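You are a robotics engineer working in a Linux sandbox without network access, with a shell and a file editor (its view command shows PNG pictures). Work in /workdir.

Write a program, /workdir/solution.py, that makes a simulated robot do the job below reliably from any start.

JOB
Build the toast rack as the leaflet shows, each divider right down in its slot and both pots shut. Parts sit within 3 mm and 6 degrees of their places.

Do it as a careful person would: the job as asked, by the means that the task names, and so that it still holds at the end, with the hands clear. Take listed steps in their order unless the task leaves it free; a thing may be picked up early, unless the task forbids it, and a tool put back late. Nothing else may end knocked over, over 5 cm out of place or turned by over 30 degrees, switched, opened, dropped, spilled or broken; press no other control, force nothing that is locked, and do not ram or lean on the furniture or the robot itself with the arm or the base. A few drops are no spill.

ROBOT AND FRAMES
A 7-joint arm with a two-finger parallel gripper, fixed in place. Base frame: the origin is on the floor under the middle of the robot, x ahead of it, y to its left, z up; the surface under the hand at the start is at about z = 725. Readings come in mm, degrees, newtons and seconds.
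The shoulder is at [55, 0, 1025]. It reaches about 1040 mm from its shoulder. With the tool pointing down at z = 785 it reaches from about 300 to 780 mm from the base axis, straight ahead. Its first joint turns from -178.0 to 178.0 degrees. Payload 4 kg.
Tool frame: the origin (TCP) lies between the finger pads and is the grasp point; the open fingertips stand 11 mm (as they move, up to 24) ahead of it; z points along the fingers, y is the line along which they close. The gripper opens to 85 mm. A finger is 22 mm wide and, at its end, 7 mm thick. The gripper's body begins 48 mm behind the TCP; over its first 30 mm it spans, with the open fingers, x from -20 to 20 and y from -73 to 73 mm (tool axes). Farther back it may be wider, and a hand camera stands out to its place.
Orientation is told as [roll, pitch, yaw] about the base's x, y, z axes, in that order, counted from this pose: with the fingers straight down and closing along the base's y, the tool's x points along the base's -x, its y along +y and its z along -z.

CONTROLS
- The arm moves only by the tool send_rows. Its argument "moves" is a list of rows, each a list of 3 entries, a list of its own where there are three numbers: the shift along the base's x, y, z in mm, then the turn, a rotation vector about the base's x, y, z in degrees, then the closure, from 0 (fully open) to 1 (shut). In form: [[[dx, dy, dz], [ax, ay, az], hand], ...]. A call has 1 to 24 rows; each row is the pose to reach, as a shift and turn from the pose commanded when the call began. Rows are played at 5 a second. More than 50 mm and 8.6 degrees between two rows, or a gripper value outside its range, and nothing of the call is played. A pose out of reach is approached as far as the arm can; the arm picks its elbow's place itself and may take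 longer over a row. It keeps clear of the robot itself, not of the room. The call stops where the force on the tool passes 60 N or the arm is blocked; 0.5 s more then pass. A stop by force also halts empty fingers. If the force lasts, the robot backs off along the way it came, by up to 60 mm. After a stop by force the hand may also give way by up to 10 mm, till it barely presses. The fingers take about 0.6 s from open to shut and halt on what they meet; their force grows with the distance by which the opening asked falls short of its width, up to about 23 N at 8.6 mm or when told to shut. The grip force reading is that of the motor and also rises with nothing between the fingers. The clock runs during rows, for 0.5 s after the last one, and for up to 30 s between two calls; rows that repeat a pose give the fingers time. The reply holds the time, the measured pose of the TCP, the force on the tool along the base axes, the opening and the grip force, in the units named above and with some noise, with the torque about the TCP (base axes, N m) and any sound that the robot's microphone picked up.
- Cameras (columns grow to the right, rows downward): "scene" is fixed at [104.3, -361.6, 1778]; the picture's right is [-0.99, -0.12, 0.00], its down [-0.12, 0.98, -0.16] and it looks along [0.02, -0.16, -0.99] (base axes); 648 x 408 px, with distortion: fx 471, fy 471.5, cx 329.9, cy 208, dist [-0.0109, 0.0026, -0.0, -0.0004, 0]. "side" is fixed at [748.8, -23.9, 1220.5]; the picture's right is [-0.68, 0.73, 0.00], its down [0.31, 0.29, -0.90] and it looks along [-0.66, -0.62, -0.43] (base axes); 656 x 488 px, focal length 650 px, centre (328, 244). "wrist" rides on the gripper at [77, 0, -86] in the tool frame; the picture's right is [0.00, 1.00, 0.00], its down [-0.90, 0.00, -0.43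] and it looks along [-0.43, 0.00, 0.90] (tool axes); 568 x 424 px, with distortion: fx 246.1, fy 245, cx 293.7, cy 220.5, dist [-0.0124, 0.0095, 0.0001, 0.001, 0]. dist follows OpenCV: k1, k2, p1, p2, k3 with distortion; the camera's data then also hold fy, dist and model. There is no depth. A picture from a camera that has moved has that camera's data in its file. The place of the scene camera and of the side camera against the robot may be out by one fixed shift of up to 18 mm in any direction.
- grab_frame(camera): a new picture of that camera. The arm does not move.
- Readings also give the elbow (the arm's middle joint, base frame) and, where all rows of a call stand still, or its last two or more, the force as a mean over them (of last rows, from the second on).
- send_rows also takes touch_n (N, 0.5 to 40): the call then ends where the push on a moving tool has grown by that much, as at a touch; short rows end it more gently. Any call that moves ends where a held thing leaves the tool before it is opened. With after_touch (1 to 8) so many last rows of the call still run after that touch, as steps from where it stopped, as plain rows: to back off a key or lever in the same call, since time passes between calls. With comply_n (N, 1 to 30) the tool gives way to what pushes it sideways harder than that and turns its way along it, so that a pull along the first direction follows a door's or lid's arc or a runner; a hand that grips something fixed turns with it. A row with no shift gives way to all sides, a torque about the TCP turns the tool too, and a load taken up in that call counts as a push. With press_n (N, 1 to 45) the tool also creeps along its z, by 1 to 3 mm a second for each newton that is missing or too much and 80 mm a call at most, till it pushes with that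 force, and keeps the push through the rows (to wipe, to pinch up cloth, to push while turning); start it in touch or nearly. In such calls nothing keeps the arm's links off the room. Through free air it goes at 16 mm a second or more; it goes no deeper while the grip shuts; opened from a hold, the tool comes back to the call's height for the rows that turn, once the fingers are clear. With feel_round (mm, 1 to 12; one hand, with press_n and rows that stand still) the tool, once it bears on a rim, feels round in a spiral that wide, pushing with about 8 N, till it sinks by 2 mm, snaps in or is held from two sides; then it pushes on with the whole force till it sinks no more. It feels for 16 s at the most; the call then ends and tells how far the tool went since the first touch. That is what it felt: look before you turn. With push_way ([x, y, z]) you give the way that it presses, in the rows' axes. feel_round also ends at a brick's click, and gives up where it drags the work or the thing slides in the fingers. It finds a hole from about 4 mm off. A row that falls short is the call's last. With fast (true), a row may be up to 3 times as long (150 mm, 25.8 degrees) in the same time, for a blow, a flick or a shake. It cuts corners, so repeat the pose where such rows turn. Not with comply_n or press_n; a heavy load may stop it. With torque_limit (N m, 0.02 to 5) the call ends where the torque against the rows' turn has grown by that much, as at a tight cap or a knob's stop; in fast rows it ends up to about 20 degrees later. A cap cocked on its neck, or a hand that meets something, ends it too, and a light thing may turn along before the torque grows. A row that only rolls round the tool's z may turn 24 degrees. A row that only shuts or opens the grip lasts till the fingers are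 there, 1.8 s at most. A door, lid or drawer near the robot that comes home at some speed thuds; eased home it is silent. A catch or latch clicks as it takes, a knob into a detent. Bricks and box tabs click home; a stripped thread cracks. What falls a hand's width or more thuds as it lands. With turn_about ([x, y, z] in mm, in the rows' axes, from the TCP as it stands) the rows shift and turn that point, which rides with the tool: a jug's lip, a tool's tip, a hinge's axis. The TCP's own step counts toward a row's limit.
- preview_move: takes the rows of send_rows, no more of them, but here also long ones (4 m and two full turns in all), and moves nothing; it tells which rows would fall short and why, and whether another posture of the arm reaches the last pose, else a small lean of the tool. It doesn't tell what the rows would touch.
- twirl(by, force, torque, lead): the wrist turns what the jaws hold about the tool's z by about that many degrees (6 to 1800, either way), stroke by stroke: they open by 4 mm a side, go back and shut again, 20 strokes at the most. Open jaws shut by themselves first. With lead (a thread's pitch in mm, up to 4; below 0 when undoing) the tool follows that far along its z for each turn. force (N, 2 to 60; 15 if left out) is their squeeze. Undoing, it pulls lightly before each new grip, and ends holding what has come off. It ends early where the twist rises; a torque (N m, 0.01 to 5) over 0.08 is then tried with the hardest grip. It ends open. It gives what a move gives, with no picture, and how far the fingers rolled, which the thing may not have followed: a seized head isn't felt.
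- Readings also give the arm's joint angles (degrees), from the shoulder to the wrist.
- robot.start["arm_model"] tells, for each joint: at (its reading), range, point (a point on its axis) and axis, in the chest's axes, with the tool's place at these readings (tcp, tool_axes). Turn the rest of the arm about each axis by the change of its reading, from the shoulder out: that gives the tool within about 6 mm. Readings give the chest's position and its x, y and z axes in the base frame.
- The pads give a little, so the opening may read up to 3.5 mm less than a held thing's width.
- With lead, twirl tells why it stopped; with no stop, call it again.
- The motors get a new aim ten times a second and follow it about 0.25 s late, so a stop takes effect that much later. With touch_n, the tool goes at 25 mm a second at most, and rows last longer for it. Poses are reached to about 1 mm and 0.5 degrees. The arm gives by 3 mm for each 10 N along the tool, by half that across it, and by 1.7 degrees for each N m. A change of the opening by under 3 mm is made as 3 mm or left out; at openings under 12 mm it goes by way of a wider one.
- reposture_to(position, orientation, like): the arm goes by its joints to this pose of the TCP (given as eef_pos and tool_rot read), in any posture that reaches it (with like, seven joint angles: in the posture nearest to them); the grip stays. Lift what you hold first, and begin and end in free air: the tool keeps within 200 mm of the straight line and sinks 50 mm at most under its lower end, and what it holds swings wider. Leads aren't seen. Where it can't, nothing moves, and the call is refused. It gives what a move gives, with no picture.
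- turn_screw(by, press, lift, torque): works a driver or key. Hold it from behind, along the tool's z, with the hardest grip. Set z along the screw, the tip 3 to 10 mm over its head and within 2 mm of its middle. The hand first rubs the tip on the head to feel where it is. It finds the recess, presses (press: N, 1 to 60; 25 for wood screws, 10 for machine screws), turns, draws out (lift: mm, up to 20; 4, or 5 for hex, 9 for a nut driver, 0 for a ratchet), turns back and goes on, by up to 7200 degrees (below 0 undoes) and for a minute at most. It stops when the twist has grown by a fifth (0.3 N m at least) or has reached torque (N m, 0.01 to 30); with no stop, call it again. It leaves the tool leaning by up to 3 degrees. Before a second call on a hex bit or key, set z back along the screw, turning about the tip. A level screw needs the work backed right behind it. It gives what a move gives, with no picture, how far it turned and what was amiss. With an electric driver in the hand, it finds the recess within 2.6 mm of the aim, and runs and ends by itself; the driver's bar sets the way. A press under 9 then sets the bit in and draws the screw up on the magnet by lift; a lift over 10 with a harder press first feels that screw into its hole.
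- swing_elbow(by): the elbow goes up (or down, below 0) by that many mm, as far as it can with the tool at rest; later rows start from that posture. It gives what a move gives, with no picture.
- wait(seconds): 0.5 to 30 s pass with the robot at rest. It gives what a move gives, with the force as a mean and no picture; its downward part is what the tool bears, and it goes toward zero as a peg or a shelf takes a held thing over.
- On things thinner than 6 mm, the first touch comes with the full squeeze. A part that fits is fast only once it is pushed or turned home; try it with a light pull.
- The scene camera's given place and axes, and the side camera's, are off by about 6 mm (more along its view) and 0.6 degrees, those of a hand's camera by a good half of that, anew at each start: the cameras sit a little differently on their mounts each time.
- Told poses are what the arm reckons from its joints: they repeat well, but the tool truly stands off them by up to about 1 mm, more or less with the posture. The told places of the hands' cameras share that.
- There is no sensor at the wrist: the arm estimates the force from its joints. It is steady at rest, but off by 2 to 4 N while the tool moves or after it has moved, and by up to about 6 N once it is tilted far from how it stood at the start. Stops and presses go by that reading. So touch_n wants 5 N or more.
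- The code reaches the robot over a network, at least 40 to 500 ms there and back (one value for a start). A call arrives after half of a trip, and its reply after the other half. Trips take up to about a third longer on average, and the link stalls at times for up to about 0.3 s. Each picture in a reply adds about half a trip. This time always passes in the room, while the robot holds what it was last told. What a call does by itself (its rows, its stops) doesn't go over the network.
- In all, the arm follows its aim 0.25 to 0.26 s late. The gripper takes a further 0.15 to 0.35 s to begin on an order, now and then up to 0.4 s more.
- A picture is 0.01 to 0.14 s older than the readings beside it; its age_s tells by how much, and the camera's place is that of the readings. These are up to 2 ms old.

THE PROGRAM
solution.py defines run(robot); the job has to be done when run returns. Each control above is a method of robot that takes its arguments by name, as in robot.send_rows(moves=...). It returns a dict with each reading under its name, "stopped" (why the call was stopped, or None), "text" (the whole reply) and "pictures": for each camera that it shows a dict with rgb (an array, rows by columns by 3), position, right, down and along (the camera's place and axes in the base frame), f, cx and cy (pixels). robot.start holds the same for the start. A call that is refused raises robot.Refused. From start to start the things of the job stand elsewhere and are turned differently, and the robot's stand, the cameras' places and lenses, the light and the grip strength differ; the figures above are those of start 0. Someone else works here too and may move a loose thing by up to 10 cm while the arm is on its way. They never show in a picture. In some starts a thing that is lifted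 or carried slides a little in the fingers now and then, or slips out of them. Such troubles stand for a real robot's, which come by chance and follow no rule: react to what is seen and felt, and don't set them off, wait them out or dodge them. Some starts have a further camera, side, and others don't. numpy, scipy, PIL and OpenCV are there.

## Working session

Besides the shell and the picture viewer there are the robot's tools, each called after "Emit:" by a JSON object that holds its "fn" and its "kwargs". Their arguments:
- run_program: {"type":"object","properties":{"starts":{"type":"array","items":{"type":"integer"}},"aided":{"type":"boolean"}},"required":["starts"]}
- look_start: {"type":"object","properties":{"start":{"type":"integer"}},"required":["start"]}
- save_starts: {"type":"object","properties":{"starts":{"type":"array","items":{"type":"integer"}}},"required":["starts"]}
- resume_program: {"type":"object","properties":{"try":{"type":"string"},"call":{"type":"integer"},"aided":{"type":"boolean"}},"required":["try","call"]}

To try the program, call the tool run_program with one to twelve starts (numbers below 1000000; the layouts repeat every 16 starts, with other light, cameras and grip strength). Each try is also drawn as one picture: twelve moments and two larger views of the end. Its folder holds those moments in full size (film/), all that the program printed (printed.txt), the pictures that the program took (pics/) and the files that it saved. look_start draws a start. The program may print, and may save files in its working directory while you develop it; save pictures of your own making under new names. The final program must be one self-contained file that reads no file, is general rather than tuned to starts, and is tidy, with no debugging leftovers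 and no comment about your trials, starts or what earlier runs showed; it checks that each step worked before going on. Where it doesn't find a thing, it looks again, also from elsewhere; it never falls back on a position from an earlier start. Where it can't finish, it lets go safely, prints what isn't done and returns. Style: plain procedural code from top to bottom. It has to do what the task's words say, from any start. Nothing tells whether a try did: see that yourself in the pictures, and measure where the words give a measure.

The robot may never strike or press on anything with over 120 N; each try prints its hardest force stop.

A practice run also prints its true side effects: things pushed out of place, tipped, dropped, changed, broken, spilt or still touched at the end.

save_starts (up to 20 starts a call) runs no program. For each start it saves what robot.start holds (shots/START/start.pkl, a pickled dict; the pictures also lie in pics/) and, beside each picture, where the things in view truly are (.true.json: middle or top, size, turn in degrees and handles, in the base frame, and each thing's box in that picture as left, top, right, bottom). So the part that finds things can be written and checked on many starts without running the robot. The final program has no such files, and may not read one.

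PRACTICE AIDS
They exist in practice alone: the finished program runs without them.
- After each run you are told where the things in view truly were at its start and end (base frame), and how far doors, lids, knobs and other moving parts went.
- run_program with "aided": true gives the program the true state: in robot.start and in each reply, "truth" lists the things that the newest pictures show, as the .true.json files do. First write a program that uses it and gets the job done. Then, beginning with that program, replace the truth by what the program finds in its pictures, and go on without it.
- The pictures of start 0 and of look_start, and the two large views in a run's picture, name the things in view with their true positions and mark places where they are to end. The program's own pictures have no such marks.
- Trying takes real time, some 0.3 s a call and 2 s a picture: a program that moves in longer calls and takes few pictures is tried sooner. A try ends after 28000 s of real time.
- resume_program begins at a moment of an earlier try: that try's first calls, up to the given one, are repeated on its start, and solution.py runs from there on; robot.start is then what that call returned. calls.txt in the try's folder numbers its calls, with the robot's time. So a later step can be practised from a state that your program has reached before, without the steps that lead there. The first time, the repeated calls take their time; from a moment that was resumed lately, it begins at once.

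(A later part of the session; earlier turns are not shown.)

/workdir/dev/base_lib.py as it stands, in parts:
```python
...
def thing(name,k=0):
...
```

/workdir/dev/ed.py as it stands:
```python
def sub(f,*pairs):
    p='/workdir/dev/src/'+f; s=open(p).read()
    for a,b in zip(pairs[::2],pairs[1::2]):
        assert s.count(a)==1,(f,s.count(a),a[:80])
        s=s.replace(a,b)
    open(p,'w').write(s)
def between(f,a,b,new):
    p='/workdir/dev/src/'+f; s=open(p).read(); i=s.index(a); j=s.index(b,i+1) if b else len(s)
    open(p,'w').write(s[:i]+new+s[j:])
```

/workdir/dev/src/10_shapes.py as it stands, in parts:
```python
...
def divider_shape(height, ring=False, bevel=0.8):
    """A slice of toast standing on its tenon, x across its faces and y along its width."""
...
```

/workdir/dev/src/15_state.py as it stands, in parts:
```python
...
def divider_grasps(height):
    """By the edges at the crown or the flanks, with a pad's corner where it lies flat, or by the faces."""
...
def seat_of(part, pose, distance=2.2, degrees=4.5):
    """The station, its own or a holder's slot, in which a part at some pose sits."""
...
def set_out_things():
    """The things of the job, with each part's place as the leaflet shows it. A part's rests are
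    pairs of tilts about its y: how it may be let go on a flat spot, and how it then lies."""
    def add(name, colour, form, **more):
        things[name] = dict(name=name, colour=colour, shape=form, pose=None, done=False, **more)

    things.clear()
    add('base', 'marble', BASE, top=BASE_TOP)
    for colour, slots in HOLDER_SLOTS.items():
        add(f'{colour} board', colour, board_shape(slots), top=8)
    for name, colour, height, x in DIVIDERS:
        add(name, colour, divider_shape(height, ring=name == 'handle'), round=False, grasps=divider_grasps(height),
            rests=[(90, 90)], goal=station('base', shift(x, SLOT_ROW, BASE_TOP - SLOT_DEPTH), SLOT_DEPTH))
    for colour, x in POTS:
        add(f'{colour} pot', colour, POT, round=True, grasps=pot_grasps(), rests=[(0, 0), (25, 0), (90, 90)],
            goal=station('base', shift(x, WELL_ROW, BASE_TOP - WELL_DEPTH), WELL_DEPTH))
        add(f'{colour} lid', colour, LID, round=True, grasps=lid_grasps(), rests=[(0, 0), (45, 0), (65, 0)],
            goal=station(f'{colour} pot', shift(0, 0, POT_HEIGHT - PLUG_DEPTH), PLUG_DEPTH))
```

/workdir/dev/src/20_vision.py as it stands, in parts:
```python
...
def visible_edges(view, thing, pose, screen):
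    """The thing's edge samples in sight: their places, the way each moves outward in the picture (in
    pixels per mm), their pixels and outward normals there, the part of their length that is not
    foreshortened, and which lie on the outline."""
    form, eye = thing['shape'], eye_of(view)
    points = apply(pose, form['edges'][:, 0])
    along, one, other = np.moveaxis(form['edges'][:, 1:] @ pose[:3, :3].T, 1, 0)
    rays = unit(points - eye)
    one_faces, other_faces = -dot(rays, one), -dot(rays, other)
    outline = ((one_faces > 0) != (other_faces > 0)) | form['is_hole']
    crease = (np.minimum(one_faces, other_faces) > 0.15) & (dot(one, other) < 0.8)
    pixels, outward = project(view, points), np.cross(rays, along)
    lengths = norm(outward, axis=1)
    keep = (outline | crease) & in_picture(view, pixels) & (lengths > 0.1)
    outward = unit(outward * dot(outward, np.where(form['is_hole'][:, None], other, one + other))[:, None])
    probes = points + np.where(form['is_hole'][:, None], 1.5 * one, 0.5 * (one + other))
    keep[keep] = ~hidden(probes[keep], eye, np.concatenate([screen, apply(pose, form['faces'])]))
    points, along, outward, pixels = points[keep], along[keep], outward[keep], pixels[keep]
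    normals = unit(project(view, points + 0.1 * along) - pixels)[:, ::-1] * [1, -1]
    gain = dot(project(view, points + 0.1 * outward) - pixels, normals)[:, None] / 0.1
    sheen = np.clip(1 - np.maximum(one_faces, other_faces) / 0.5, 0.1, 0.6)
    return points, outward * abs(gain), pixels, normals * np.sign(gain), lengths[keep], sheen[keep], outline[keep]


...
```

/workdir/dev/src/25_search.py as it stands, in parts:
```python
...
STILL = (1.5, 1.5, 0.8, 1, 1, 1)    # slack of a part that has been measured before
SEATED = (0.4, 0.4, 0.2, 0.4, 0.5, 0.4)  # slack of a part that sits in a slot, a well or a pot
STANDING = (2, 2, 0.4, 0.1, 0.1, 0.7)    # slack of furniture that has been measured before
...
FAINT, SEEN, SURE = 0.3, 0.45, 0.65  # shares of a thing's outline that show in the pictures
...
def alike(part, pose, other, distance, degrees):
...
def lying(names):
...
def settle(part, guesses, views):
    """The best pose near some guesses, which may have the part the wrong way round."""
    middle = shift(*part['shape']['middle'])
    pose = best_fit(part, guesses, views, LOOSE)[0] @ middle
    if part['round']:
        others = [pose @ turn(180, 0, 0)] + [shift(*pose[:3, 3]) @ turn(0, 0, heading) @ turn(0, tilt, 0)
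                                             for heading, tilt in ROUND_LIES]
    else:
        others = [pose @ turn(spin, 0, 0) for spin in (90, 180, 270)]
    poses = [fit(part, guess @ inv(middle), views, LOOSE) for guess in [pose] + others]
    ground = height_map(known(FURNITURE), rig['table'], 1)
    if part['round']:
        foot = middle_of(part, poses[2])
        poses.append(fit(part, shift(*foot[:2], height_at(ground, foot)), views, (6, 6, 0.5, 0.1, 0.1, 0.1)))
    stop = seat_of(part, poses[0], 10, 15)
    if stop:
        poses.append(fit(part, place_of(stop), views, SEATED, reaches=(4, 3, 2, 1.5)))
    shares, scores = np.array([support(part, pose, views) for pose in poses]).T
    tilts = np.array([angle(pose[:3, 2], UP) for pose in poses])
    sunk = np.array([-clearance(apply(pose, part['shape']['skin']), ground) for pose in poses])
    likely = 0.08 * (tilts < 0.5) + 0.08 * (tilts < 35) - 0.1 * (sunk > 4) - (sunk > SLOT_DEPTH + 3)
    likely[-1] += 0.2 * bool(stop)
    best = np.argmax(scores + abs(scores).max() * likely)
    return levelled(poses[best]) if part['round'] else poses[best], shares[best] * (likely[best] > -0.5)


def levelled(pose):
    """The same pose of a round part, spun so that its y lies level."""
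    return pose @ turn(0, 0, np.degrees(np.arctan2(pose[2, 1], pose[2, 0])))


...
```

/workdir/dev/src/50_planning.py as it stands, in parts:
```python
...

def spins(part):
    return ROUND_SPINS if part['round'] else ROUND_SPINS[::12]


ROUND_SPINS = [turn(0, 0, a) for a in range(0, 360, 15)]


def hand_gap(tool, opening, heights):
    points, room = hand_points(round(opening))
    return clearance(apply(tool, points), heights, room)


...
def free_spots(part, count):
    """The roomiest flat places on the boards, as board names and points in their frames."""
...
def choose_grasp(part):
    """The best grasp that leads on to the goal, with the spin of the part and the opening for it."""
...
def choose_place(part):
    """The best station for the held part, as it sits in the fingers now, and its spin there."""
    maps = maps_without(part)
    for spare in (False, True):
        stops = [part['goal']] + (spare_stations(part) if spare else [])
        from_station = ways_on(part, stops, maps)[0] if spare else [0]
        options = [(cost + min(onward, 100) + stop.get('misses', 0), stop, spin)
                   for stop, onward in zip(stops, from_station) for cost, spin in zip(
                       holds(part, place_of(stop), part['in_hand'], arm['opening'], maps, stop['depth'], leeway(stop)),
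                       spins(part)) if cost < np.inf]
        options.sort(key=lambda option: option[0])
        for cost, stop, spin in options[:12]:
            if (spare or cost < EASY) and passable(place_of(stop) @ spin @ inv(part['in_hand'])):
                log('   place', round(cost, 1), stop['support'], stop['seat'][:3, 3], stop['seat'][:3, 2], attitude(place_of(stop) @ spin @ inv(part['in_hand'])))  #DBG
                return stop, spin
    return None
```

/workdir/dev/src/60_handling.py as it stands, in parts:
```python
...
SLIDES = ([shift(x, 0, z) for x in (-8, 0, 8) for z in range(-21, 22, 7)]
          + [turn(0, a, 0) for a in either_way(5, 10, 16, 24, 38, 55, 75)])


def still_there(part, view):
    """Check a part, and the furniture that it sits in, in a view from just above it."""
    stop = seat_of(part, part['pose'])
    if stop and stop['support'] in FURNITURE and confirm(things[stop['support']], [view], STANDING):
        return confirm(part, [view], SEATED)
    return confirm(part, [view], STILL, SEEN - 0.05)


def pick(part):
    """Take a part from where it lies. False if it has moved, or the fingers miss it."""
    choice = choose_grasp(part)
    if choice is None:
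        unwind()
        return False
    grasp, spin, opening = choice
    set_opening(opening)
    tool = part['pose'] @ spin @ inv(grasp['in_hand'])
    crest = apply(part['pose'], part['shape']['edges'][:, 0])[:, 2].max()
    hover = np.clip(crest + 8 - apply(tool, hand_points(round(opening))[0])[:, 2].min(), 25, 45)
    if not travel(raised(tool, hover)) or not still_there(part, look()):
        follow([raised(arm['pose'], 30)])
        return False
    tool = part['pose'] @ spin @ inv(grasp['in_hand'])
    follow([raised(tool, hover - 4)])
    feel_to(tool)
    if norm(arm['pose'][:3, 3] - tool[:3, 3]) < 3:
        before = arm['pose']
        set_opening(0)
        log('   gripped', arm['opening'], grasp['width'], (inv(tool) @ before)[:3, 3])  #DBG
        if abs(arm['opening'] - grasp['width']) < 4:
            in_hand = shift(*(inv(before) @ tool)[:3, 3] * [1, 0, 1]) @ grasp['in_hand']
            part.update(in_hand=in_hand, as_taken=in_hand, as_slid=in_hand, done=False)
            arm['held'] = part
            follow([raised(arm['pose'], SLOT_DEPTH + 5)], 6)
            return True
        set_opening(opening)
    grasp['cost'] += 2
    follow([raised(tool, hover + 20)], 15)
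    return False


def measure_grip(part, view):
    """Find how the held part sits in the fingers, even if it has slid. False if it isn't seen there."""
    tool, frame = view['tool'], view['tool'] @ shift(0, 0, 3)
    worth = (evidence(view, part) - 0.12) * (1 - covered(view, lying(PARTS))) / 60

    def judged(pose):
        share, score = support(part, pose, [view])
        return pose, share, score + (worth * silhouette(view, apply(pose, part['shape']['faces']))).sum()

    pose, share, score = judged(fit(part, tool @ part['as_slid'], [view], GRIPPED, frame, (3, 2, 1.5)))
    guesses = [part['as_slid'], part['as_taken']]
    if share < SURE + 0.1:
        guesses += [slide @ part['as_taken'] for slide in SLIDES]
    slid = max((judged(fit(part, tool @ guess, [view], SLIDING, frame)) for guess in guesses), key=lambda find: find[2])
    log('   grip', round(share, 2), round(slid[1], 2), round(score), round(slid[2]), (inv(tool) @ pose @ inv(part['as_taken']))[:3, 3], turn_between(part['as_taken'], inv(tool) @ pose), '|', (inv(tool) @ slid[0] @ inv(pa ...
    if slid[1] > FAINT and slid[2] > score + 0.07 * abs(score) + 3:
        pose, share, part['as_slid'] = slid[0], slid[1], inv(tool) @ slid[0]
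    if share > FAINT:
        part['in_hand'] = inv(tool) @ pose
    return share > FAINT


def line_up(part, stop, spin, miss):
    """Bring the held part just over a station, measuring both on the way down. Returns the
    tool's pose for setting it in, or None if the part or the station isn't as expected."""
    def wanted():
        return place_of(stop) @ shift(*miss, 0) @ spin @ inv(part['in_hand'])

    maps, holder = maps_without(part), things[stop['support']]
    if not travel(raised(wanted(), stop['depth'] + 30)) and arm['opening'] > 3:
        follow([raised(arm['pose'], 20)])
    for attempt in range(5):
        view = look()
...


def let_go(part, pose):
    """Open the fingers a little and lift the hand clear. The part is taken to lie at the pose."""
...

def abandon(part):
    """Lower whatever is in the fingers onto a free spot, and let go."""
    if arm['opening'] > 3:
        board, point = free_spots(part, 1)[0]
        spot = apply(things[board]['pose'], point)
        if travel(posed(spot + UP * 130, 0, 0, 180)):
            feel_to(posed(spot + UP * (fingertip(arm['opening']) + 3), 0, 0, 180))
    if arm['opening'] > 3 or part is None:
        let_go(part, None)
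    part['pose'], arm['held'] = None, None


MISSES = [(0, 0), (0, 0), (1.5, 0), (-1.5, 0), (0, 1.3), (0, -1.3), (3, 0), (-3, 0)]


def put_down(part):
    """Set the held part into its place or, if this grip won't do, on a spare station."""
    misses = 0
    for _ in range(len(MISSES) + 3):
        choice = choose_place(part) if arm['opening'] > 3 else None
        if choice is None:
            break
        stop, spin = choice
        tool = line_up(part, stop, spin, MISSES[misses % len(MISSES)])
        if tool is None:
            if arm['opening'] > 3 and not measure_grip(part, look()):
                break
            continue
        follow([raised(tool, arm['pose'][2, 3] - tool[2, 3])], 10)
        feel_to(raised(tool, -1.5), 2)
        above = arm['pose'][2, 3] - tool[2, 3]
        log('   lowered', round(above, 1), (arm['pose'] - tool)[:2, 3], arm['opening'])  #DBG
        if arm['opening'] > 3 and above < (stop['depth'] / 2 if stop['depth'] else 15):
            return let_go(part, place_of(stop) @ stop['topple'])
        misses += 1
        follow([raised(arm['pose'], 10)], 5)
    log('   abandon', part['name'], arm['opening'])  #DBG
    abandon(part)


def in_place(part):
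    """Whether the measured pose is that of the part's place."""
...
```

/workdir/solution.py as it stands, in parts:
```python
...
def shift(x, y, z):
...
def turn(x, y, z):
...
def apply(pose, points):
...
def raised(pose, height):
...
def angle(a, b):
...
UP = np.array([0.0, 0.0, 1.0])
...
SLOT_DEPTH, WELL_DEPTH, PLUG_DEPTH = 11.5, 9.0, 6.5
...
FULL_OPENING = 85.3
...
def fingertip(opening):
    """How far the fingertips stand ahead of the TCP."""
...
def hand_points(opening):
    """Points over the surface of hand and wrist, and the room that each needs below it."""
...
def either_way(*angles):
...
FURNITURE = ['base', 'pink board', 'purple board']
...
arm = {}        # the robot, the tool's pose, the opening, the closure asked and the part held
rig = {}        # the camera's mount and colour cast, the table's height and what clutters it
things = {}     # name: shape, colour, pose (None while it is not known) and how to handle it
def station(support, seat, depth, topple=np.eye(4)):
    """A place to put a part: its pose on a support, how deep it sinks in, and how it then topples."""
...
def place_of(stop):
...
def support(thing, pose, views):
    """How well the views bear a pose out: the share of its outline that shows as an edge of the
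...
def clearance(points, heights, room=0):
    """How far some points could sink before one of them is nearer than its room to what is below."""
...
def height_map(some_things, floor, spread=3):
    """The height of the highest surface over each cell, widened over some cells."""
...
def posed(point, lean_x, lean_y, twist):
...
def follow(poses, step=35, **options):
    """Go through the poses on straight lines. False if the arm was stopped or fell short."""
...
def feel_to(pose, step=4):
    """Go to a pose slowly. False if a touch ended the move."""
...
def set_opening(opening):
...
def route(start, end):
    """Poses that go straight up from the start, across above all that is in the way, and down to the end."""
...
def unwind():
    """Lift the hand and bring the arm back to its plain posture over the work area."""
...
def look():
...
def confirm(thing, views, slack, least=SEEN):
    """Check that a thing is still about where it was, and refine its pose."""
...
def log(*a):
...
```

```bash
cd /workdir/dev; export OMP_NUM_THREADS=1 OPENBLAS_NUM_THREADS=1; python - <<'E'
from ed import *
sub('20_vision.py',"/ 0.5, 0.1, 0.6)","/ 0.5, 0.1, thing.get('sheen', 0.1))",
"""    \"\"\"The thing's edge samples in sight: their places, the way each moves outward in the picture (in
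    pixels per mm), their pixels and outward normals there, the part of their length that is not
    foreshortened, and which lie on the outline.\"\"\"""",
"""    \"\"\"The thing's edge samples in sight: their places, the way each moves outward in the picture (in
    pixels per mm), their pixels and outward normals there, their foreshortened lengths, how much of
    their colour a glancing view may wash out, and which lie on the outline.\"\"\"""")
sub('15_state.py',"""        add(name, colour, divider_shape(height, ring=name == 'handle'), round=False, grasps=divider_grasps(height),
            rests=[(90, 90)], goal=""","""        add(name, colour, divider_shape(height, ring=name == 'handle'), round=False, sheen=0.55,
            grasps=divider_grasps(height), rests=[(90, 90)],
            goal=""")
sub('25_search.py',"seat_of(part, poses[0], 10, 15)","seat_of(part, poses[0], 15, 25)")
E
(python t10.py 011,013 > /tmp/a &  python t8.py 011,013; wait; cat /tmp/a)
```

```text
011_start3 25:tall slid [-0.3  0.5 -0.3] 0 | 29:tall slid [-0.   1.5 -4. ] 0 | 30:tall [-0.3  1.  -3.6] 0 | 49:medium slid [-0.3 -0.6 -1.2] 2 | 59:medium slid [-0.2  1.4 -0.5] 0 | 65:medium slid [ 1.1  0.7 -1.6] 0 | 67:medium slid [-0.   2.3 -2.6] 11 | 68:medium [ 0.   2.8 -2.6] 11 | 69:medium slid [-0.3  1.8 -0.4] 1
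011_start7 10:handle slid [-0.5  0.7 -0.3] 0 | 34:medium slid [-0.6  0.3 -2.7] 0 | 39:medium slid [ 1.2 -1.   0.2] 1 | 48:low slid [ 0.4 -0.4  0.4] 0
013_start0 
013_start1 19:tall slid [ 0.7  0.9 -2. ] 2 | 41:low slid [-0.  -0.   0.1] 0 | 43:low slid [-0.  -0.5 -0.1] 1
013_start11 18:tall slid [-0.2 -0.3 -1.3] 1
013_start2 
013_start4 
013_start5 
267 median [0.8  0.54 0.47 0.19] 90% [1.56 1.34 0.92 1.4 ] max [ 2.8   4.04 11.47  1.97]
011_start3 | 0.79/0.50 | 0.85/0.46 | 0.76/0.49 | 0.85/0.40 | 0.80/0.40 | 0.82/0.26 | 0.81/0.32 | 1.5/t0:0 0.76 0.47 | 2.0/t0:0 0.73 0.30 | 1.1/t22:23 0.80 | 1.3/t19:19 0.69
011_start7 | 0.74/0.59 | 0.85/0.43 | 0.76/0.44 | 0.84/0.48 | 0.74/0.48 | 0.83/0.37 | 0.69/0.48 | 2.1/t3:0 0.59 0.61 | 0.6/t0:0 0.71 0.44 | 0.8/t0:0 0.84 | 0.4/t20:20 0.80
013_start0 | 0.75/0.48 | 0.87/0.50 | 0.87/0.50 | 0.89/0.35 | 0.88/0.34 | 0.78/0.41 | 0.75/0.34 | 1.8/t4:0 0.65 0.00 | 1.3/t0:0 0.68 0.39 | 1.3/t0:0 0.72 | 1.7/t0:0 0.69
013_start1 | 0.81/0.52 | 0.84/0.54 | 0.74/0.54 | 0.89/0.50 | 0.67/0.50 | 0.89/0.45 | 0.85/0.37 | 1.0/t15:15 0.86 0.48 | 1.6/t0:0 0.74 0.00 | 0.7/t0:0 0.73 | 1.0/t0:0 0.78
013_start11 | 0.77/0.53 | 0.90/0.52 | 0.89/0.50 | 0.91/0.43 | 0.86/0.43 | 0.82/0.33 | 0.81/0.36 | 0.9/t15:15 0.83 0.49 0.46 | 1.1/t0:0 0.85 0.00 | 1.5/t0:0 0.80 0.37 | 0.6/t25:24 0.76
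013_start2 | 0.78/0.45 | 0.85/0.51 | 0.81/0.51 | 0.87/0.41 | 0.75/0.41 | 0.80/0.36 | 0.72/0.39 | 1.0/t0:0 0.64 0.45 | 1.4/t0:0 0.68 0.36 | 1.0/t20:20 0.78 | 1.3/t0:0 0.71
013_start4 | 0.71/0.50 | 0.84/0.49 | 0.83/0.49 | 0.89/0.35 | 0.85/0.35 | 0.83/0.34 | 0.66/0.39 | 0.7/t0:0 0.77 0.28 | 1.3/t0:0 0.74 0.42 | 1.1/t26:25 0.75 | 0.6/t0:0 0.75
013_start5 | 0.74/0.53 | 0.89/0.55 | 0.81/0.55 | 0.90/0.46 | 0.65/0.46 | 0.85/0.37 | 0.82/0.37 | 1.9/t0:0 0.70 0.35 0.42 | 2.3/t0:0 0.73 0.00 | 1.1/t1:0 0.75 0.47 | 1.5/t0:0 0.67
```

```bash
cd /workdir/dev; python - <<'E'
from ed import *
between('25_search.py',"    shares, scores = np.array([support(part, pose, views) for pose in poses]).T","def levelled(","""    shares, scores = np.array([support(part, pose, views) for pose in poses]).T
    tilts = np.array([angle(pose[:3, 2], UP) for pose in poses])
    skins = [apply(pose, part['shape']['skin']) for pose in poses]
    props = height_map([other for other in lying(things) if other is not part], rig['table'], 5)
    sunk = np.array([-clearance(skin, ground) for skin in skins])
    absurd = (sunk > SLOT_DEPTH + 3) | np.array([clearance(skin, props) > 15 for skin in skins])
    likely = 0.08 * (tilts < 0.5) + 0.08 * (tilts < 35) - 0.1 * (sunk > 4) - absurd
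    likely[-1] += 0.2 * bool(stop)
    best = np.argmax(scores + abs(scores).max() * likely)
    return levelled(poses[best]) if part['round'] else poses[best], shares[best] * (1 - absurd[best])


""")
between('60_handling.py','def still_there(','def measure_grip(','''def still_there(part, view):
    """Check a part, and the furniture that it sits in, in a view from just above it. A part that
    was missed from here before, and then found unmoved, is merely hard to see from here."""
    stop, missed_at = seat_of(part, part['pose']), part.get('missed_at')
    if stop and stop['support'] in FURNITURE and confirm(things[stop['support']], [view], STANDING):
        seen = confirm(part, [view], SEATED)
    else:
        seen = confirm(part, [view], STILL, SEEN - 0.05)
    part['missed_at'] = None if seen else part['pose']
    return seen or (missed_at is not None and alike(part, part['pose'], missed_at, 3, 6))


def grip(part, grasp, tool):
    """Shut the fingers, and take note of the part in them if their opening is about its width."""
    in_hand = shift(*(inv(arm['pose']) @ tool)[:3, 3] * [1, 0, 1]) @ grasp['in_hand']
    set_opening(0)
    log('   gripped', arm['opening'], grasp['width'], (in_hand - grasp['in_hand'])[:3, 3])  #DBG
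    if -3.5 < arm['opening'] - grasp['width'] < 6.5:
        part.update(in_hand=in_hand, as_taken=in_hand, as_slid=in_hand, done=False)
        arm['held'] = part
    return arm['held'] is part


def pick(part):
    """Take a part from where it lies. False if it has moved, or the fingers miss it."""
    choice = choose_grasp(part)
    if choice is None:
        unwind()
        return False
    grasp, spin, opening = choice
    set_opening(opening)
    tool = part['pose'] @ spin @ inv(grasp['in_hand'])
    crest = apply(part['pose'], part['shape']['edges'][:, 0])[:, 2].max()
    hover = np.clip(crest + 8 - apply(tool, hand_points(round(opening))[0])[:, 2].min(), 25, 45)
    if not travel(raised(tool, hover)):
        grasp['cost'] += 2
    elif still_there(part, look()):
        tool = part['pose'] @ spin @ inv(grasp['in_hand'])
        follow([raised(tool, hover - 4)])
        feel_to(tool)
        if norm(arm['pose'][:3, 3] - tool[:3, 3]) < 3 and grip(part, grasp, tool):
            follow([raised(arm['pose'], SLOT_DEPTH + 5)], 6)
            return True
        grasp['cost'] += 2
        set_opening(opening)
    follow([raised(arm['pose'], 45)], 15)
    return False


''')
between('60_handling.py','def abandon(','def in_place(','''def abandon(part):
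    """Lower whatever is in the fingers onto a free spot, and let go."""
    if arm['opening'] > 3:
        board, point = free_spots(part, 1)[0]
        spot = apply(things[board]['pose'], point)
        if travel(posed(spot + UP * 130, 0, 0, 180)):
            feel_to(posed(spot + UP * (fingertip(arm['opening']) + 3), 0, 0, 180))
        let_go(part, None)
    part['pose'], arm['held'] = None, None


def set_in(stop, tool):
    """Lower the held part until it touches. Returns whether it then sits as low as it should."""
    follow([raised(tool, arm['pose'][2, 3] - tool[2, 3])], 10)
    feel_to(raised(tool, -10), 2)
    above = arm['pose'][2, 3] - tool[2, 3]
    log('   lowered', round(above, 1), (arm['pose'] - tool)[:2, 3], arm['opening'])  #DBG
    return arm['opening'] > 3 and (-8 < above < stop['depth'] * 0.55 if stop['depth'] else above < 15)


def put_down(part):
    """Set the held part into its place or, if this grip won't do, on a spare station."""
    misses = 0
    for _ in range(len(NUDGES) + 3):
        choice = choose_place(part) if arm['opening'] > 3 else None
        if choice is None:
            break
        stop, spin = choice
        tool = line_up(part, stop, spin, NUDGES[misses % len(NUDGES)])
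        if tool is None:
            if arm['opening'] > 3 and not measure_grip(part, look()):
                break
        elif set_in(stop, tool):
            let_go(part, place_of(stop) @ stop['topple'])
            return
        else:
            misses += 1
            follow([raised(tool, max(arm['pose'][2, 3] - tool[2, 3], stop['depth']) + 8)], 5)
    log('   abandon', part['name'], arm['opening'])  #DBG
    abandon(part)


''')
sub('60_handling.py','''          + [turn(0, a, 0) for a in either_way(5, 10, 16, 24, 38, 55, 75)])
''','''          + [turn(0, a, 0) for a in either_way(5, 10, 16, 24, 38, 55, 75)])
NUDGES = [(0, 0), (0, 0), (1.5, 0), (-1.5, 0), (0, 1.3), (0, -1.3), (3, 0), (-3, 0)]  # after each miss of a slot
''',"def line_up(part, stop, spin, miss):","def line_up(part, stop, spin, nudge):","shift(*miss, 0)","shift(*nudge, 0)")
sub('50_planning.py','''

def spins(part):
    return ROUND_SPINS if part['round'] else ROUND_SPINS[::12]


ROUND_SPINS = [turn(0, 0, a) for a in range(0, 360, 15)]
''','''SPINS = [turn(0, 0, a) for a in range(0, 360, 15)]


def spins(part):
    """The turns about its own z that leave a part looking the same."""
    return SPINS if part['round'] else SPINS[::12]
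''',"min(onward, 100) + stop.get('misses', 0), stop","min(onward, 100), stop")
E
cat build.py; cat > x_chaos.py <<'E'


# ---- chaos: drop parts on the way
_travel = travel
CH = dict(n=0, rng=None, last=None)
def travel(end):
    p = arm['held']
    if p is not None and CH['last'] is not p['as_taken']:
        CH['last'] = p['as_taken']
        if CH['rng'] is None: CH['rng'] = np.random.default_rng(int(abs(arm['pose'][0, 3]) * 1000) + SEED)
        if CH['n'] < DROPS and not p.get('dropped') and CH['rng'].random() < CHANCE.get(p['name'].split()[-1], 0):
            CH['n'] += 1; p['dropped'] = True
            poses = route(arm['pose'], end); k = int(CH['rng'].integers(1, len(poses) - 1))
            follow(poses[:k]); log('   chaos', p['name'], k, len(poses), arm['pose'][:3, 3])
            o = arm['opening']; arm['closure'] = float(np.clip(1 - (o + 12) / FULL_OPENING, 0, 1))
            follow([poses[min(k, len(poses) - 3)]], 15); arm['robot'].wait(seconds=0.5); set_opening(0)
            return False
    return _travel(end)
SEED, DROPS, CHANCE = 1, 3, dict(handle=0.3, divider=0.22, pot=0.35, lid=0.5)
E
python build.py dev x_chaos.py && python -c "import ast;ast.parse(open('/workdir/solution.py').read())"; tail -5 /workdir/solution.py
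```

```text
import glob,sys
mode=sys.argv[1]
parts=[open(f).read().rstrip('\n')+'\n' for f in sorted(glob.glob('/workdir/dev/src/*.py'))]
s='\n\n'.join(parts)
if mode=='final': s=''.join(l for l in s.splitlines(True) if not l.rstrip().endswith('#DBG'))
else:
    s+=open('/workdir/dev/devtail.py').read()
    for extra in sys.argv[2:]: s+=open(f'/workdir/dev/{extra}.py').read()
compile(s,'solution.py','exec'); open('/workdir/solution.py','w').write(s); print(len(s.splitlines()),'lines')
    except BaseException:
        log(traceback.format_exc()); raise
    finally:
        log('real', round(time.time() - t0), 'cpu', round(time.process_time() - c0))
        pickle.dump(dict(log=LOG, clutter=rig['clutter'].astype(np.uint16), end={n: (t['pose'], t['done']) for n, t in things.items()}), open('log.pkl', 'wb'))Traceback (most recent call last):
  File "/workdir/dev/build.py", line 8, in <module>
    for extra in sys.argv[2:]: s+=open(f'/workdir/dev/{extra}.py').read()
                                  ~~~~^^^^^^^^^^^^^^^^^^^^^^^^^^^^
FileNotFoundError: [Errno 2] No such file or directory: '/workdir/dev/x_chaos.py.py'
```

```bash
cd /workdir/dev; python build.py dev x_chaos
```

```text
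1500 lines
```

Emit:
{"fn": "run_program", "kwargs": {"starts": [0,3,6,7,8,9,10,13], "aided": true}}

```text
start 0: the program ran to its end; ended at 1411 s after 686 calls; force stops 0; side effects: none; picture: runs/014_start0/film.png
truly, at the start (base frame, mm): toast rack base middle [55.0, -612.0, 735.0], turned 80.0 degrees; brass ring handle middle [-219.0, -606.0, 800.0], turned -180.0 degrees; tall walnut divider middle [352.0, -655.0, 780.0], turned -176.0 degrees; tall walnut divider middle [256.0, -661.0, 780.0], turned -176.0 degrees; medium cherry divider middle [400.0, -652.0, 772.0], turned -176.0 degrees; medium cherry divider middle [-267.0, -607.0, 772.0], turned -180.0 degrees; low maple divider middle [304.0, -658.0, 765.0], turned -176.0 degrees; low maple divider middle [-171.0, -606.0, 765.0], turned -180.0 degrees; yellow butter pot middle [-180.0, -510.0, 751.0], turned -49.0 degrees; yellow pot lid middle [387.0, -435.0, 745.0], turned -26.0 degrees; red jam pot middle [263.0, -471.0, 751.0], turned 157.0 degrees; red pot lid middle [-114.0, -672.0, 745.0], turned 165.0 degrees; pink prep board middle [323.0, -587.0, 736.0], turned -176.0 degrees; purple prep board middle [-219.0, -536.0, 736.0], turned -180.0 degrees
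truly, at the end (base frame, mm): toast rack base middle [55.0, -612.0, 735.0], turned 80.0 degrees; brass ring handle middle [19.0, -606.0, 797.0], turned -100.0 degrees; tall walnut divider middle [23.0, -581.0, 777.0], turned 80.0 degrees; tall walnut divider middle [14.0, -631.0, 777.0], turned -100.0 degrees; medium cherry divider middle [27.0, -557.0, 769.0], turned 80.0 degrees; medium cherry divider middle [10.0, -655.0, 777.0], turned -99.0 degrees; low maple divider middle [31.0, -532.0, 762.0], turned 81.0 degrees; low maple divider middle [6.0, -680.0, 762.0], turned -100.0 degrees; yellow butter pot middle [88.0, -663.0, 754.0], turned 37.0 degrees; yellow pot lid middle [88.0, -662.0, 778.0], turned -56.0 degrees; red jam pot middle [104.0, -576.0, 754.0], turned -153.0 degrees; red pot lid middle [104.0, -575.0, 778.0], turned 177.0 degrees; purple prep board middle [-220.0, -536.0, 736.0], turned -180.0 degrees; pink prep board middle [323.0, -587.0, 736.0], turned -176.0 degrees
The toast rack is built.

start 3: the program ran to its end; ended at 3381 s after 1994 calls; force stops 0; side effects: none; picture: runs/014_start3/film.png
truly, at the start (base frame, mm): toast rack base middle [20.0, -574.0, 735.0], turned 88.0 degrees; brass ring handle middle [-240.0, -611.0, 800.0], turned -179.0 degrees; tall walnut divider middle [313.0, -578.0, 780.0], turned -172.0 degrees; tall walnut divider middle [218.0, -592.0, 780.0], turned -172.0 degrees; medium cherry divider middle [361.0, -572.0, 772.0], turned -172.0 degrees; medium cherry divider middle [-288.0, -612.0, 772.0], turned -179.0 degrees; low maple divider middle [266.0, -585.0, 765.0], turned -172.0 degrees; low maple divider middle [-192.0, -610.0, 765.0], turned -179.0 degrees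; yellow butter pot middle [-170.0, -537.0, 751.0], turned -71.0 degrees; yellow pot lid middle [202.0, -363.0, 743.0], turned -79.0 degrees; red jam pot middle [214.0, -488.0, 751.0], turned 18.0 degrees; red pot lid middle [-365.0, -426.0, 742.0], turned 110.0 degrees; purple prep board middle [-242.0, -541.0, 736.0], turned -179.0 degrees
truly, at the end (base frame, mm): toast rack base middle [20.0, -574.0, 735.0], turned 88.0 degrees; brass ring handle middle [-16.0, -573.0, 797.0], turned -92.0 degrees; tall walnut divider middle [-15.0, -548.0, 777.0], turned 88.0 degrees; tall walnut divider middle [-17.0, -598.0, 777.0], turned -92.0 degrees; medium cherry divider middle [-14.0, -523.0, 769.0], turned 88.0 degrees; medium cherry divider middle [-18.0, -623.0, 769.0], turned 88.0 degrees; low maple divider middle [-13.0, -498.0, 762.0], turned 88.0 degrees; low maple divider middle [-19.0, -648.0, 762.0], turned -92.0 degrees; yellow butter pot middle [60.0, -621.0, 754.0], turned -11.0 degrees; yellow pot lid middle [60.0, -621.0, 778.0], turned -24.0 degrees; red jam pot middle [64.0, -531.0, 754.0], turned 69.0 degrees; red pot lid middle [64.0, -531.0, 778.0], turned 169.0 degrees; pink prep board middle [280.0, -512.0, 736.0], turned -172.0 degrees; purple prep board middle [-242.0, -541.0, 736.0], turned -179.0 degrees
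The toast rack is built.

start 6: the program ran to its end; ended at 2315 s after 1054 calls; force stops 0; side effects: none; picture: runs/014_start6/film.png
truly, at the start (base frame, mm): toast rack base middle [91.0, -476.0, 735.0], turned -13.0 degrees; brass ring handle middle [-188.0, -655.0, 800.0], turned -179.0 degrees; tall walnut divider middle [400.0, -615.0, 780.0], turned -171.0 degrees; tall walnut divider middle [305.0, -630.0, 780.0], turned -171.0 degrees; medium cherry divider middle [447.0, -607.0, 772.0], turned -171.0 degrees; medium cherry divider middle [-236.0, -655.0, 772.0], turned -179.0 degrees; low maple divider middle [352.0, -622.0, 765.0], turned -171.0 degrees; low maple divider middle [-140.0, -654.0, 765.0], turned -179.0 degrees; yellow butter pot middle [-122.0, -533.0, 751.0], turned 127.0 degrees; yellow pot lid middle [345.0, -394.0, 744.0], turned -77.0 degrees; red jam pot middle [314.0, -523.0, 751.0], turned 60.0 degrees; red pot lid middle [-106.0, -442.0, 745.0], turned -28.0 degrees; purple prep board middle [-188.0, -585.0, 736.0], turned -179.0 degrees; yellow beaker middle [-400.0, -635.0, 769.0], turned 180.0 degrees
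truly, at the end (base frame, mm): toast rack base middle [91.0, -476.0, 735.0], turned -13.0 degrees; brass ring handle middle [99.0, -441.0, 797.0], turned -13.0 degrees; tall walnut divider middle [124.0, -446.0, 777.0], turned -13.0 degrees; tall walnut divider middle [-219.0, -516.0, 736.0], turned -127.0 degrees; medium cherry divider middle [148.0, -452.0, 769.0], turned -13.0 degrees; medium cherry divider middle [50.0, -429.0, 769.0], turned -13.0 degrees; low maple divider middle [173.0, -457.0, 762.0], turned -13.0 degrees; low maple divider middle [26.0, -423.0, 762.0], turned 167.0 degrees; yellow butter pot middle [38.0, -507.0, 754.0], turned 154.0 degrees; yellow pot lid middle [38.0, -506.0, 778.0], turned -128.0 degrees; red jam pot middle [125.0, -528.0, 754.0], turned 38.0 degrees; red pot lid middle [126.0, -529.0, 778.0], turned -5.0 degrees; pink prep board middle [365.0, -549.0, 736.0], turned -171.0 degrees; purple prep board middle [-188.0, -585.0, 736.0], turned -179.0 degrees
Not done: left tall divider.

start 7: the program ran to its end; ended at 1061 s after 539 calls; force stops 0; side effects: none; picture: runs/014_start7/film.png
truly, at the start (base frame, mm): toast rack base middle [10.0, -520.0, 735.0], turned -60.0 degrees; brass ring handle middle [-260.0, -589.0, 800.0], turned -173.0 degrees; tall walnut divider middle [305.0, -639.0, 780.0], turned 178.0 degrees; tall walnut divider middle [209.0, -635.0, 780.0], turned 178.0 degrees; medium cherry divider middle [353.0, -641.0, 772.0], turned 178.0 degrees; medium cherry divider middle [-308.0, -595.0, 772.0], turned -173.0 degrees; low maple divider middle [257.0, -637.0, 765.0], turned 178.0 degrees; low maple divider middle [-213.0, -583.0, 765.0], turned -173.0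 degrees; yellow butter pot middle [-201.0, -409.0, 751.0], turned -137.0 degrees; yellow pot lid middle [219.0, -352.0, 737.0], turned 173.0 degrees; red jam pot middle [228.0, -478.0, 751.0], turned -141.0 degrees; red pot lid middle [-374.0, -371.0, 742.0], turned 32.0 degrees; pink prep board middle [284.0, -568.0, 736.0], turned 178.0 degrees
truly, at the end (base frame, mm): toast rack base middle [10.0, -520.0, 735.0], turned -60.0 degrees; brass ring handle middle [41.0, -503.0, 797.0], turned -60.0 degrees; tall walnut divider middle [54.0, -524.0, 777.0], turned 120.0 degrees; tall walnut divider middle [29.0, -480.0, 777.0], turned -60.0 degrees; medium cherry divider middle [67.0, -546.0, 769.0], turned -60.0 degrees; medium cherry divider middle [16.0, -459.0, 769.0], turned 120.0 degrees; low maple divider middle [79.0, -567.0, 762.0], turned 120.0 degrees; low maple divider middle [4.0, -437.0, 762.0], turned -60.0 degrees; yellow butter pot middle [-49.0, -502.0, 754.0], turned -144.0 degrees; yellow pot lid middle [-49.0, -502.0, 778.0], turned 140.0 degrees; red jam pot middle [-4.0, -580.0, 754.0], turned 161.0 degrees; red pot lid middle [-5.0, -580.0, 778.0], turned 71.0 degrees; purple prep board middle [-269.0, -519.0, 736.0], turned -173.0 degrees; pink prep board middle [284.0, -568.0, 736.0], turned 178.0 degrees
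The toast rack is built.

start 8: the program ran to its end; ended at 1307 s after 657 calls; force stops 0; side effects: none; picture: runs/014_start8/film.png
truly, at the start (base frame, mm): toast rack base middle [290.0, -361.0, 735.0], turned -117.0 degrees; brass ring handle middle [185.0, -638.0, 800.0], turned -130.0 degrees; tall walnut divider middle [596.0, -221.0, 780.0], turned -132.0 degrees; tall walnut divider middle [532.0, -293.0, 780.0], turned -132.0 degrees; medium cherry divider middle [628.0, -185.0, 772.0], turned -132.0 degrees; medium cherry divider middle [154.0, -675.0, 772.0], turned -130.0 degrees; low maple divider middle [564.0, -257.0, 765.0], turned -132.0 degrees; low maple divider middle [216.0, -602.0, 765.0], turned -130.0 degrees; yellow butter pot middle [133.0, -493.0, 751.0], turned -1.0 degrees; yellow pot lid middle [349.0, -152.0, 743.0], turned 103.0 degrees; red jam pot middle [441.0, -176.0, 751.0], turned -132.0 degrees; red pot lid middle [65.0, -423.0, 743.0], turned -42.0 degrees; pink prep board middle [527.0, -192.0, 736.0], turned -132.0 degrees
truly, at the end (base frame, mm): toast rack base middle [290.0, -361.0, 735.0], turned -117.0 degrees; brass ring handle middle [323.0, -377.0, 797.0], turned -117.0 degrees; tall walnut divider middle [334.0, -355.0, 777.0], turned 62.0 degrees; tall walnut divider middle [311.0, -400.0, 777.0], turned 62.0 degrees; medium cherry divider middle [345.0, -333.0, 769.0], turned -117.0 degrees; medium cherry divider middle [300.0, -422.0, 769.0], turned -117.0 degrees; low maple divider middle [357.0, -311.0, 762.0], turned -117.0 degrees; low maple divider middle [288.0, -444.0, 762.0], turned -117.0 degrees; yellow butter pot middle [272.0, -301.0, 754.0], turned 59.0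 degrees; yellow pot lid middle [272.0, -301.0, 778.0], turned 135.0 degrees; red jam pot middle [231.0, -381.0, 754.0], turned -154.0 degrees; red pot lid middle [230.0, -381.0, 778.0], turned -43.0 degrees; pink prep board middle [527.0, -192.0, 736.0], turned -132.0 degrees; purple prep board middle [131.0, -593.0, 736.0], turned -130.0 degrees
The toast rack is built.

start 9: the program ran to its end; ended at 1510 s after 765 calls; force stops 0; side effects: none; picture: runs/014_start9/film.png
truly, at the start (base frame, mm): toast rack base middle [13.0, -451.0, 735.0], turned 164.0 degrees; brass ring handle middle [-274.0, -552.0, 800.0], turned 171.0 degrees; tall walnut divider middle [302.0, -516.0, 780.0], turned -180.0 degrees; tall walnut divider middle [206.0, -516.0, 780.0], turned -180.0 degrees; medium cherry divider middle [350.0, -516.0, 772.0], turned -180.0 degrees; medium cherry divider middle [-322.0, -544.0, 772.0], turned 171.0 degrees; low maple divider middle [254.0, -516.0, 765.0], turned -180.0 degrees; low maple divider middle [-227.0, -559.0, 765.0], turned 171.0 degrees; yellow butter pot middle [-247.0, -339.0, 751.0], turned -114.0 degrees; yellow pot lid middle [398.0, -593.0, 743.0], turned -102.0 degrees; red jam pot middle [232.0, -371.0, 751.0], turned -180.0 degrees; red pot lid middle [-375.0, -413.0, 742.0], turned 147.0 degrees; pink prep board middle [278.0, -446.0, 736.0], turned -180.0 degrees
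truly, at the end (base frame, mm): toast rack base middle [13.0, -451.0, 735.0], turned 164.0 degrees; brass ring handle middle [3.0, -487.0, 797.0], turned -16.0 degrees; tall walnut divider middle [27.0, -494.0, 777.0], turned 164.0 degrees; tall walnut divider middle [-21.0, -479.0, 777.0], turned -16.0 degrees; medium cherry divider middle [51.0, -501.0, 769.0], turned 164.0 degrees; medium cherry divider middle [-45.0, -472.0, 769.0], turned 164.0 degrees; low maple divider middle [75.0, -507.0, 762.0], turned 163.0 degrees; low maple divider middle [-69.0, -465.0, 762.0], turned 163.0 degrees; yellow butter pot middle [68.0, -423.0, 754.0], turned -43.0 degrees; yellow pot lid middle [68.0, -424.0, 778.0], turned 164.0 degrees; red jam pot middle [-18.0, -398.0, 754.0], turned 139.0 degrees; red pot lid middle [-18.0, -397.0, 778.0], turned -85.0 degrees; pink prep board middle [278.0, -446.0, 736.0], turned -180.0 degrees; purple prep board middle [-263.0, -483.0, 736.0], turned 171.0 degrees; toast rack leaflet middle [-10.0, -840.0, 858.0], turned -178.0 degrees
The toast rack is built.

start 10: the program ran to its end; ended at 1135 s after 539 calls; force stops 0; side effects: none; picture: runs/014_start10/film.png
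truly, at the start (base frame, mm): toast rack base middle [106.0, -553.0, 735.0], turned -128.0 degrees; brass ring handle middle [-152.0, -522.0, 800.0], turned -178.0 degrees; tall walnut divider middle [410.0, -603.0, 780.0], turned -178.0 degrees; tall walnut divider middle [314.0, -607.0, 780.0], turned -178.0 degrees; medium cherry divider middle [458.0, -601.0, 772.0], turned -178.0 degrees; medium cherry divider middle [-200.0, -523.0, 772.0], turned -178.0 degrees; low maple divider middle [362.0, -605.0, 765.0], turned -178.0 degrees; low maple divider middle [-104.0, -520.0, 765.0], turned -178.0 degrees; yellow butter pot middle [-111.0, -310.0, 751.0], turned -143.0 degrees; yellow pot lid middle [322.0, -531.0, 745.0], turned 14.0 degrees; red jam pot middle [324.0, -424.0, 751.0], turned -122.0 degrees; red pot lid middle [-242.0, -602.0, 745.0], turned 142.0 degrees; purple prep board middle [-154.0, -452.0, 736.0], turned -178.0 degrees; yellow beaker middle [-400.0, -585.0, 769.0], turned 180.0 degrees; green beaker middle [-355.0, -680.0, 769.0], turned -180.0 degrees
truly, at the end (base frame, mm): toast rack base middle [106.0, -553.0, 735.0], turned -128.0 degrees; brass ring handle middle [134.0, -575.0, 797.0], turned -128.0 degrees; tall walnut divider middle [150.0, -556.0, 777.0], turned 52.0 degrees; tall walnut divider middle [119.0, -595.0, 777.0], turned 52.0 degrees; medium cherry divider middle [165.0, -536.0, 769.0], turned 52.0 degrees; medium cherry divider middle [104.0, -615.0, 769.0], turned -128.0 degrees; low maple divider middle [180.0, -516.0, 762.0], turned -128.0 degrees; low maple divider middle [89.0, -635.0, 762.0], turned -128.0 degrees; yellow butter pot middle [99.0, -491.0, 754.0], turned -66.0 degrees; yellow pot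 lid middle [99.0, -491.0, 778.0], turned -3.0 degrees; red jam pot middle [44.0, -563.0, 754.0], turned -117.0 degrees; red pot lid middle [43.0, -563.0, 778.0], turned 158.0 degrees; purple prep board middle [-154.0, -451.0, 736.0], turned -178.0 degrees; pink prep board middle [383.0, -534.0, 736.0], turned -178.0 degrees; toast rack leaflet middle [100.0, -835.0, 858.0], turned -178.0 degrees
The toast rack is built.

start 13: the program ran to its end; ended at 1913 s after 899 calls; force stops 0; side effects: none; picture: runs/014_start13/film.png
truly, at the start (base frame, mm): toast rack base middle [37.0, -608.0, 735.0], turned 91.0 degrees; brass ring handle middle [-220.0, -611.0, 800.0], turned -172.0 degrees; tall walnut divider middle [325.0, -593.0, 780.0], turned 174.0 degrees; tall walnut divider middle [230.0, -583.0, 780.0], turned 174.0 degrees; medium cherry divider middle [373.0, -598.0, 772.0], turned 174.0 degrees; medium cherry divider middle [-267.0, -617.0, 772.0], turned -172.0 degrees; low maple divider middle [278.0, -588.0, 765.0], turned 174.0 degrees; low maple divider middle [-172.0, -604.0, 765.0], turned -172.0 degrees; yellow butter pot middle [-241.0, -475.0, 751.0], turned -61.0 degrees; yellow pot lid middle [353.0, -425.0, 745.0], turned 67.0 degrees; red jam pot middle [272.0, -413.0, 751.0], turned 150.0 degrees; red pot lid middle [-169.0, -369.0, 742.0], turned -148.0 degrees; pink prep board middle [309.0, -521.0, 736.0], turned 174.0 degrees; purple prep board middle [-229.0, -541.0, 736.0], turned -172.0 degrees; toast rack leaflet middle [-55.0, -827.0, 858.0], turned -180.0 degrees
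truly, at the end (base frame, mm): toast rack base middle [37.0, -608.0, 735.0], turned 91.0 degrees; brass ring handle middle [1.0, -608.0, 797.0], turned -89.0 degrees; tall walnut divider middle [176.0, -677.0, 733.0], turned -127.0 degrees; tall walnut divider middle [0.0, -583.0, 777.0], turned 91.0 degrees; medium cherry divider middle [0.0, -558.0, 769.0], turned 91.0 degrees; medium cherry divider middle [1.0, -658.0, 769.0], turned -89.0 degrees; low maple divider middle [0.0, -534.0, 762.0], turned 91.0 degrees; low maple divider middle [2.0, -683.0, 762.0], turned 91.0 degrees; yellow butter pot middle [80.0, -651.0, 754.0], turned 46.0 degrees; yellow pot lid middle [80.0, -651.0, 778.0], turned 25.0 degrees; red jam pot middle [79.0, -563.0, 754.0], turned -156.0 degrees; red pot lid middle [78.0, -562.0, 778.0], turned -109.0 degrees; pink prep board middle [309.0, -521.0, 736.0], turned 174.0 degrees; purple prep board middle [-229.0, -540.0, 736.0], turned -172.0 degrees; toast rack leaflet middle [-55.0, -827.0, 858.0], turned -180.0 degrees
Not done: left tall divider.
```

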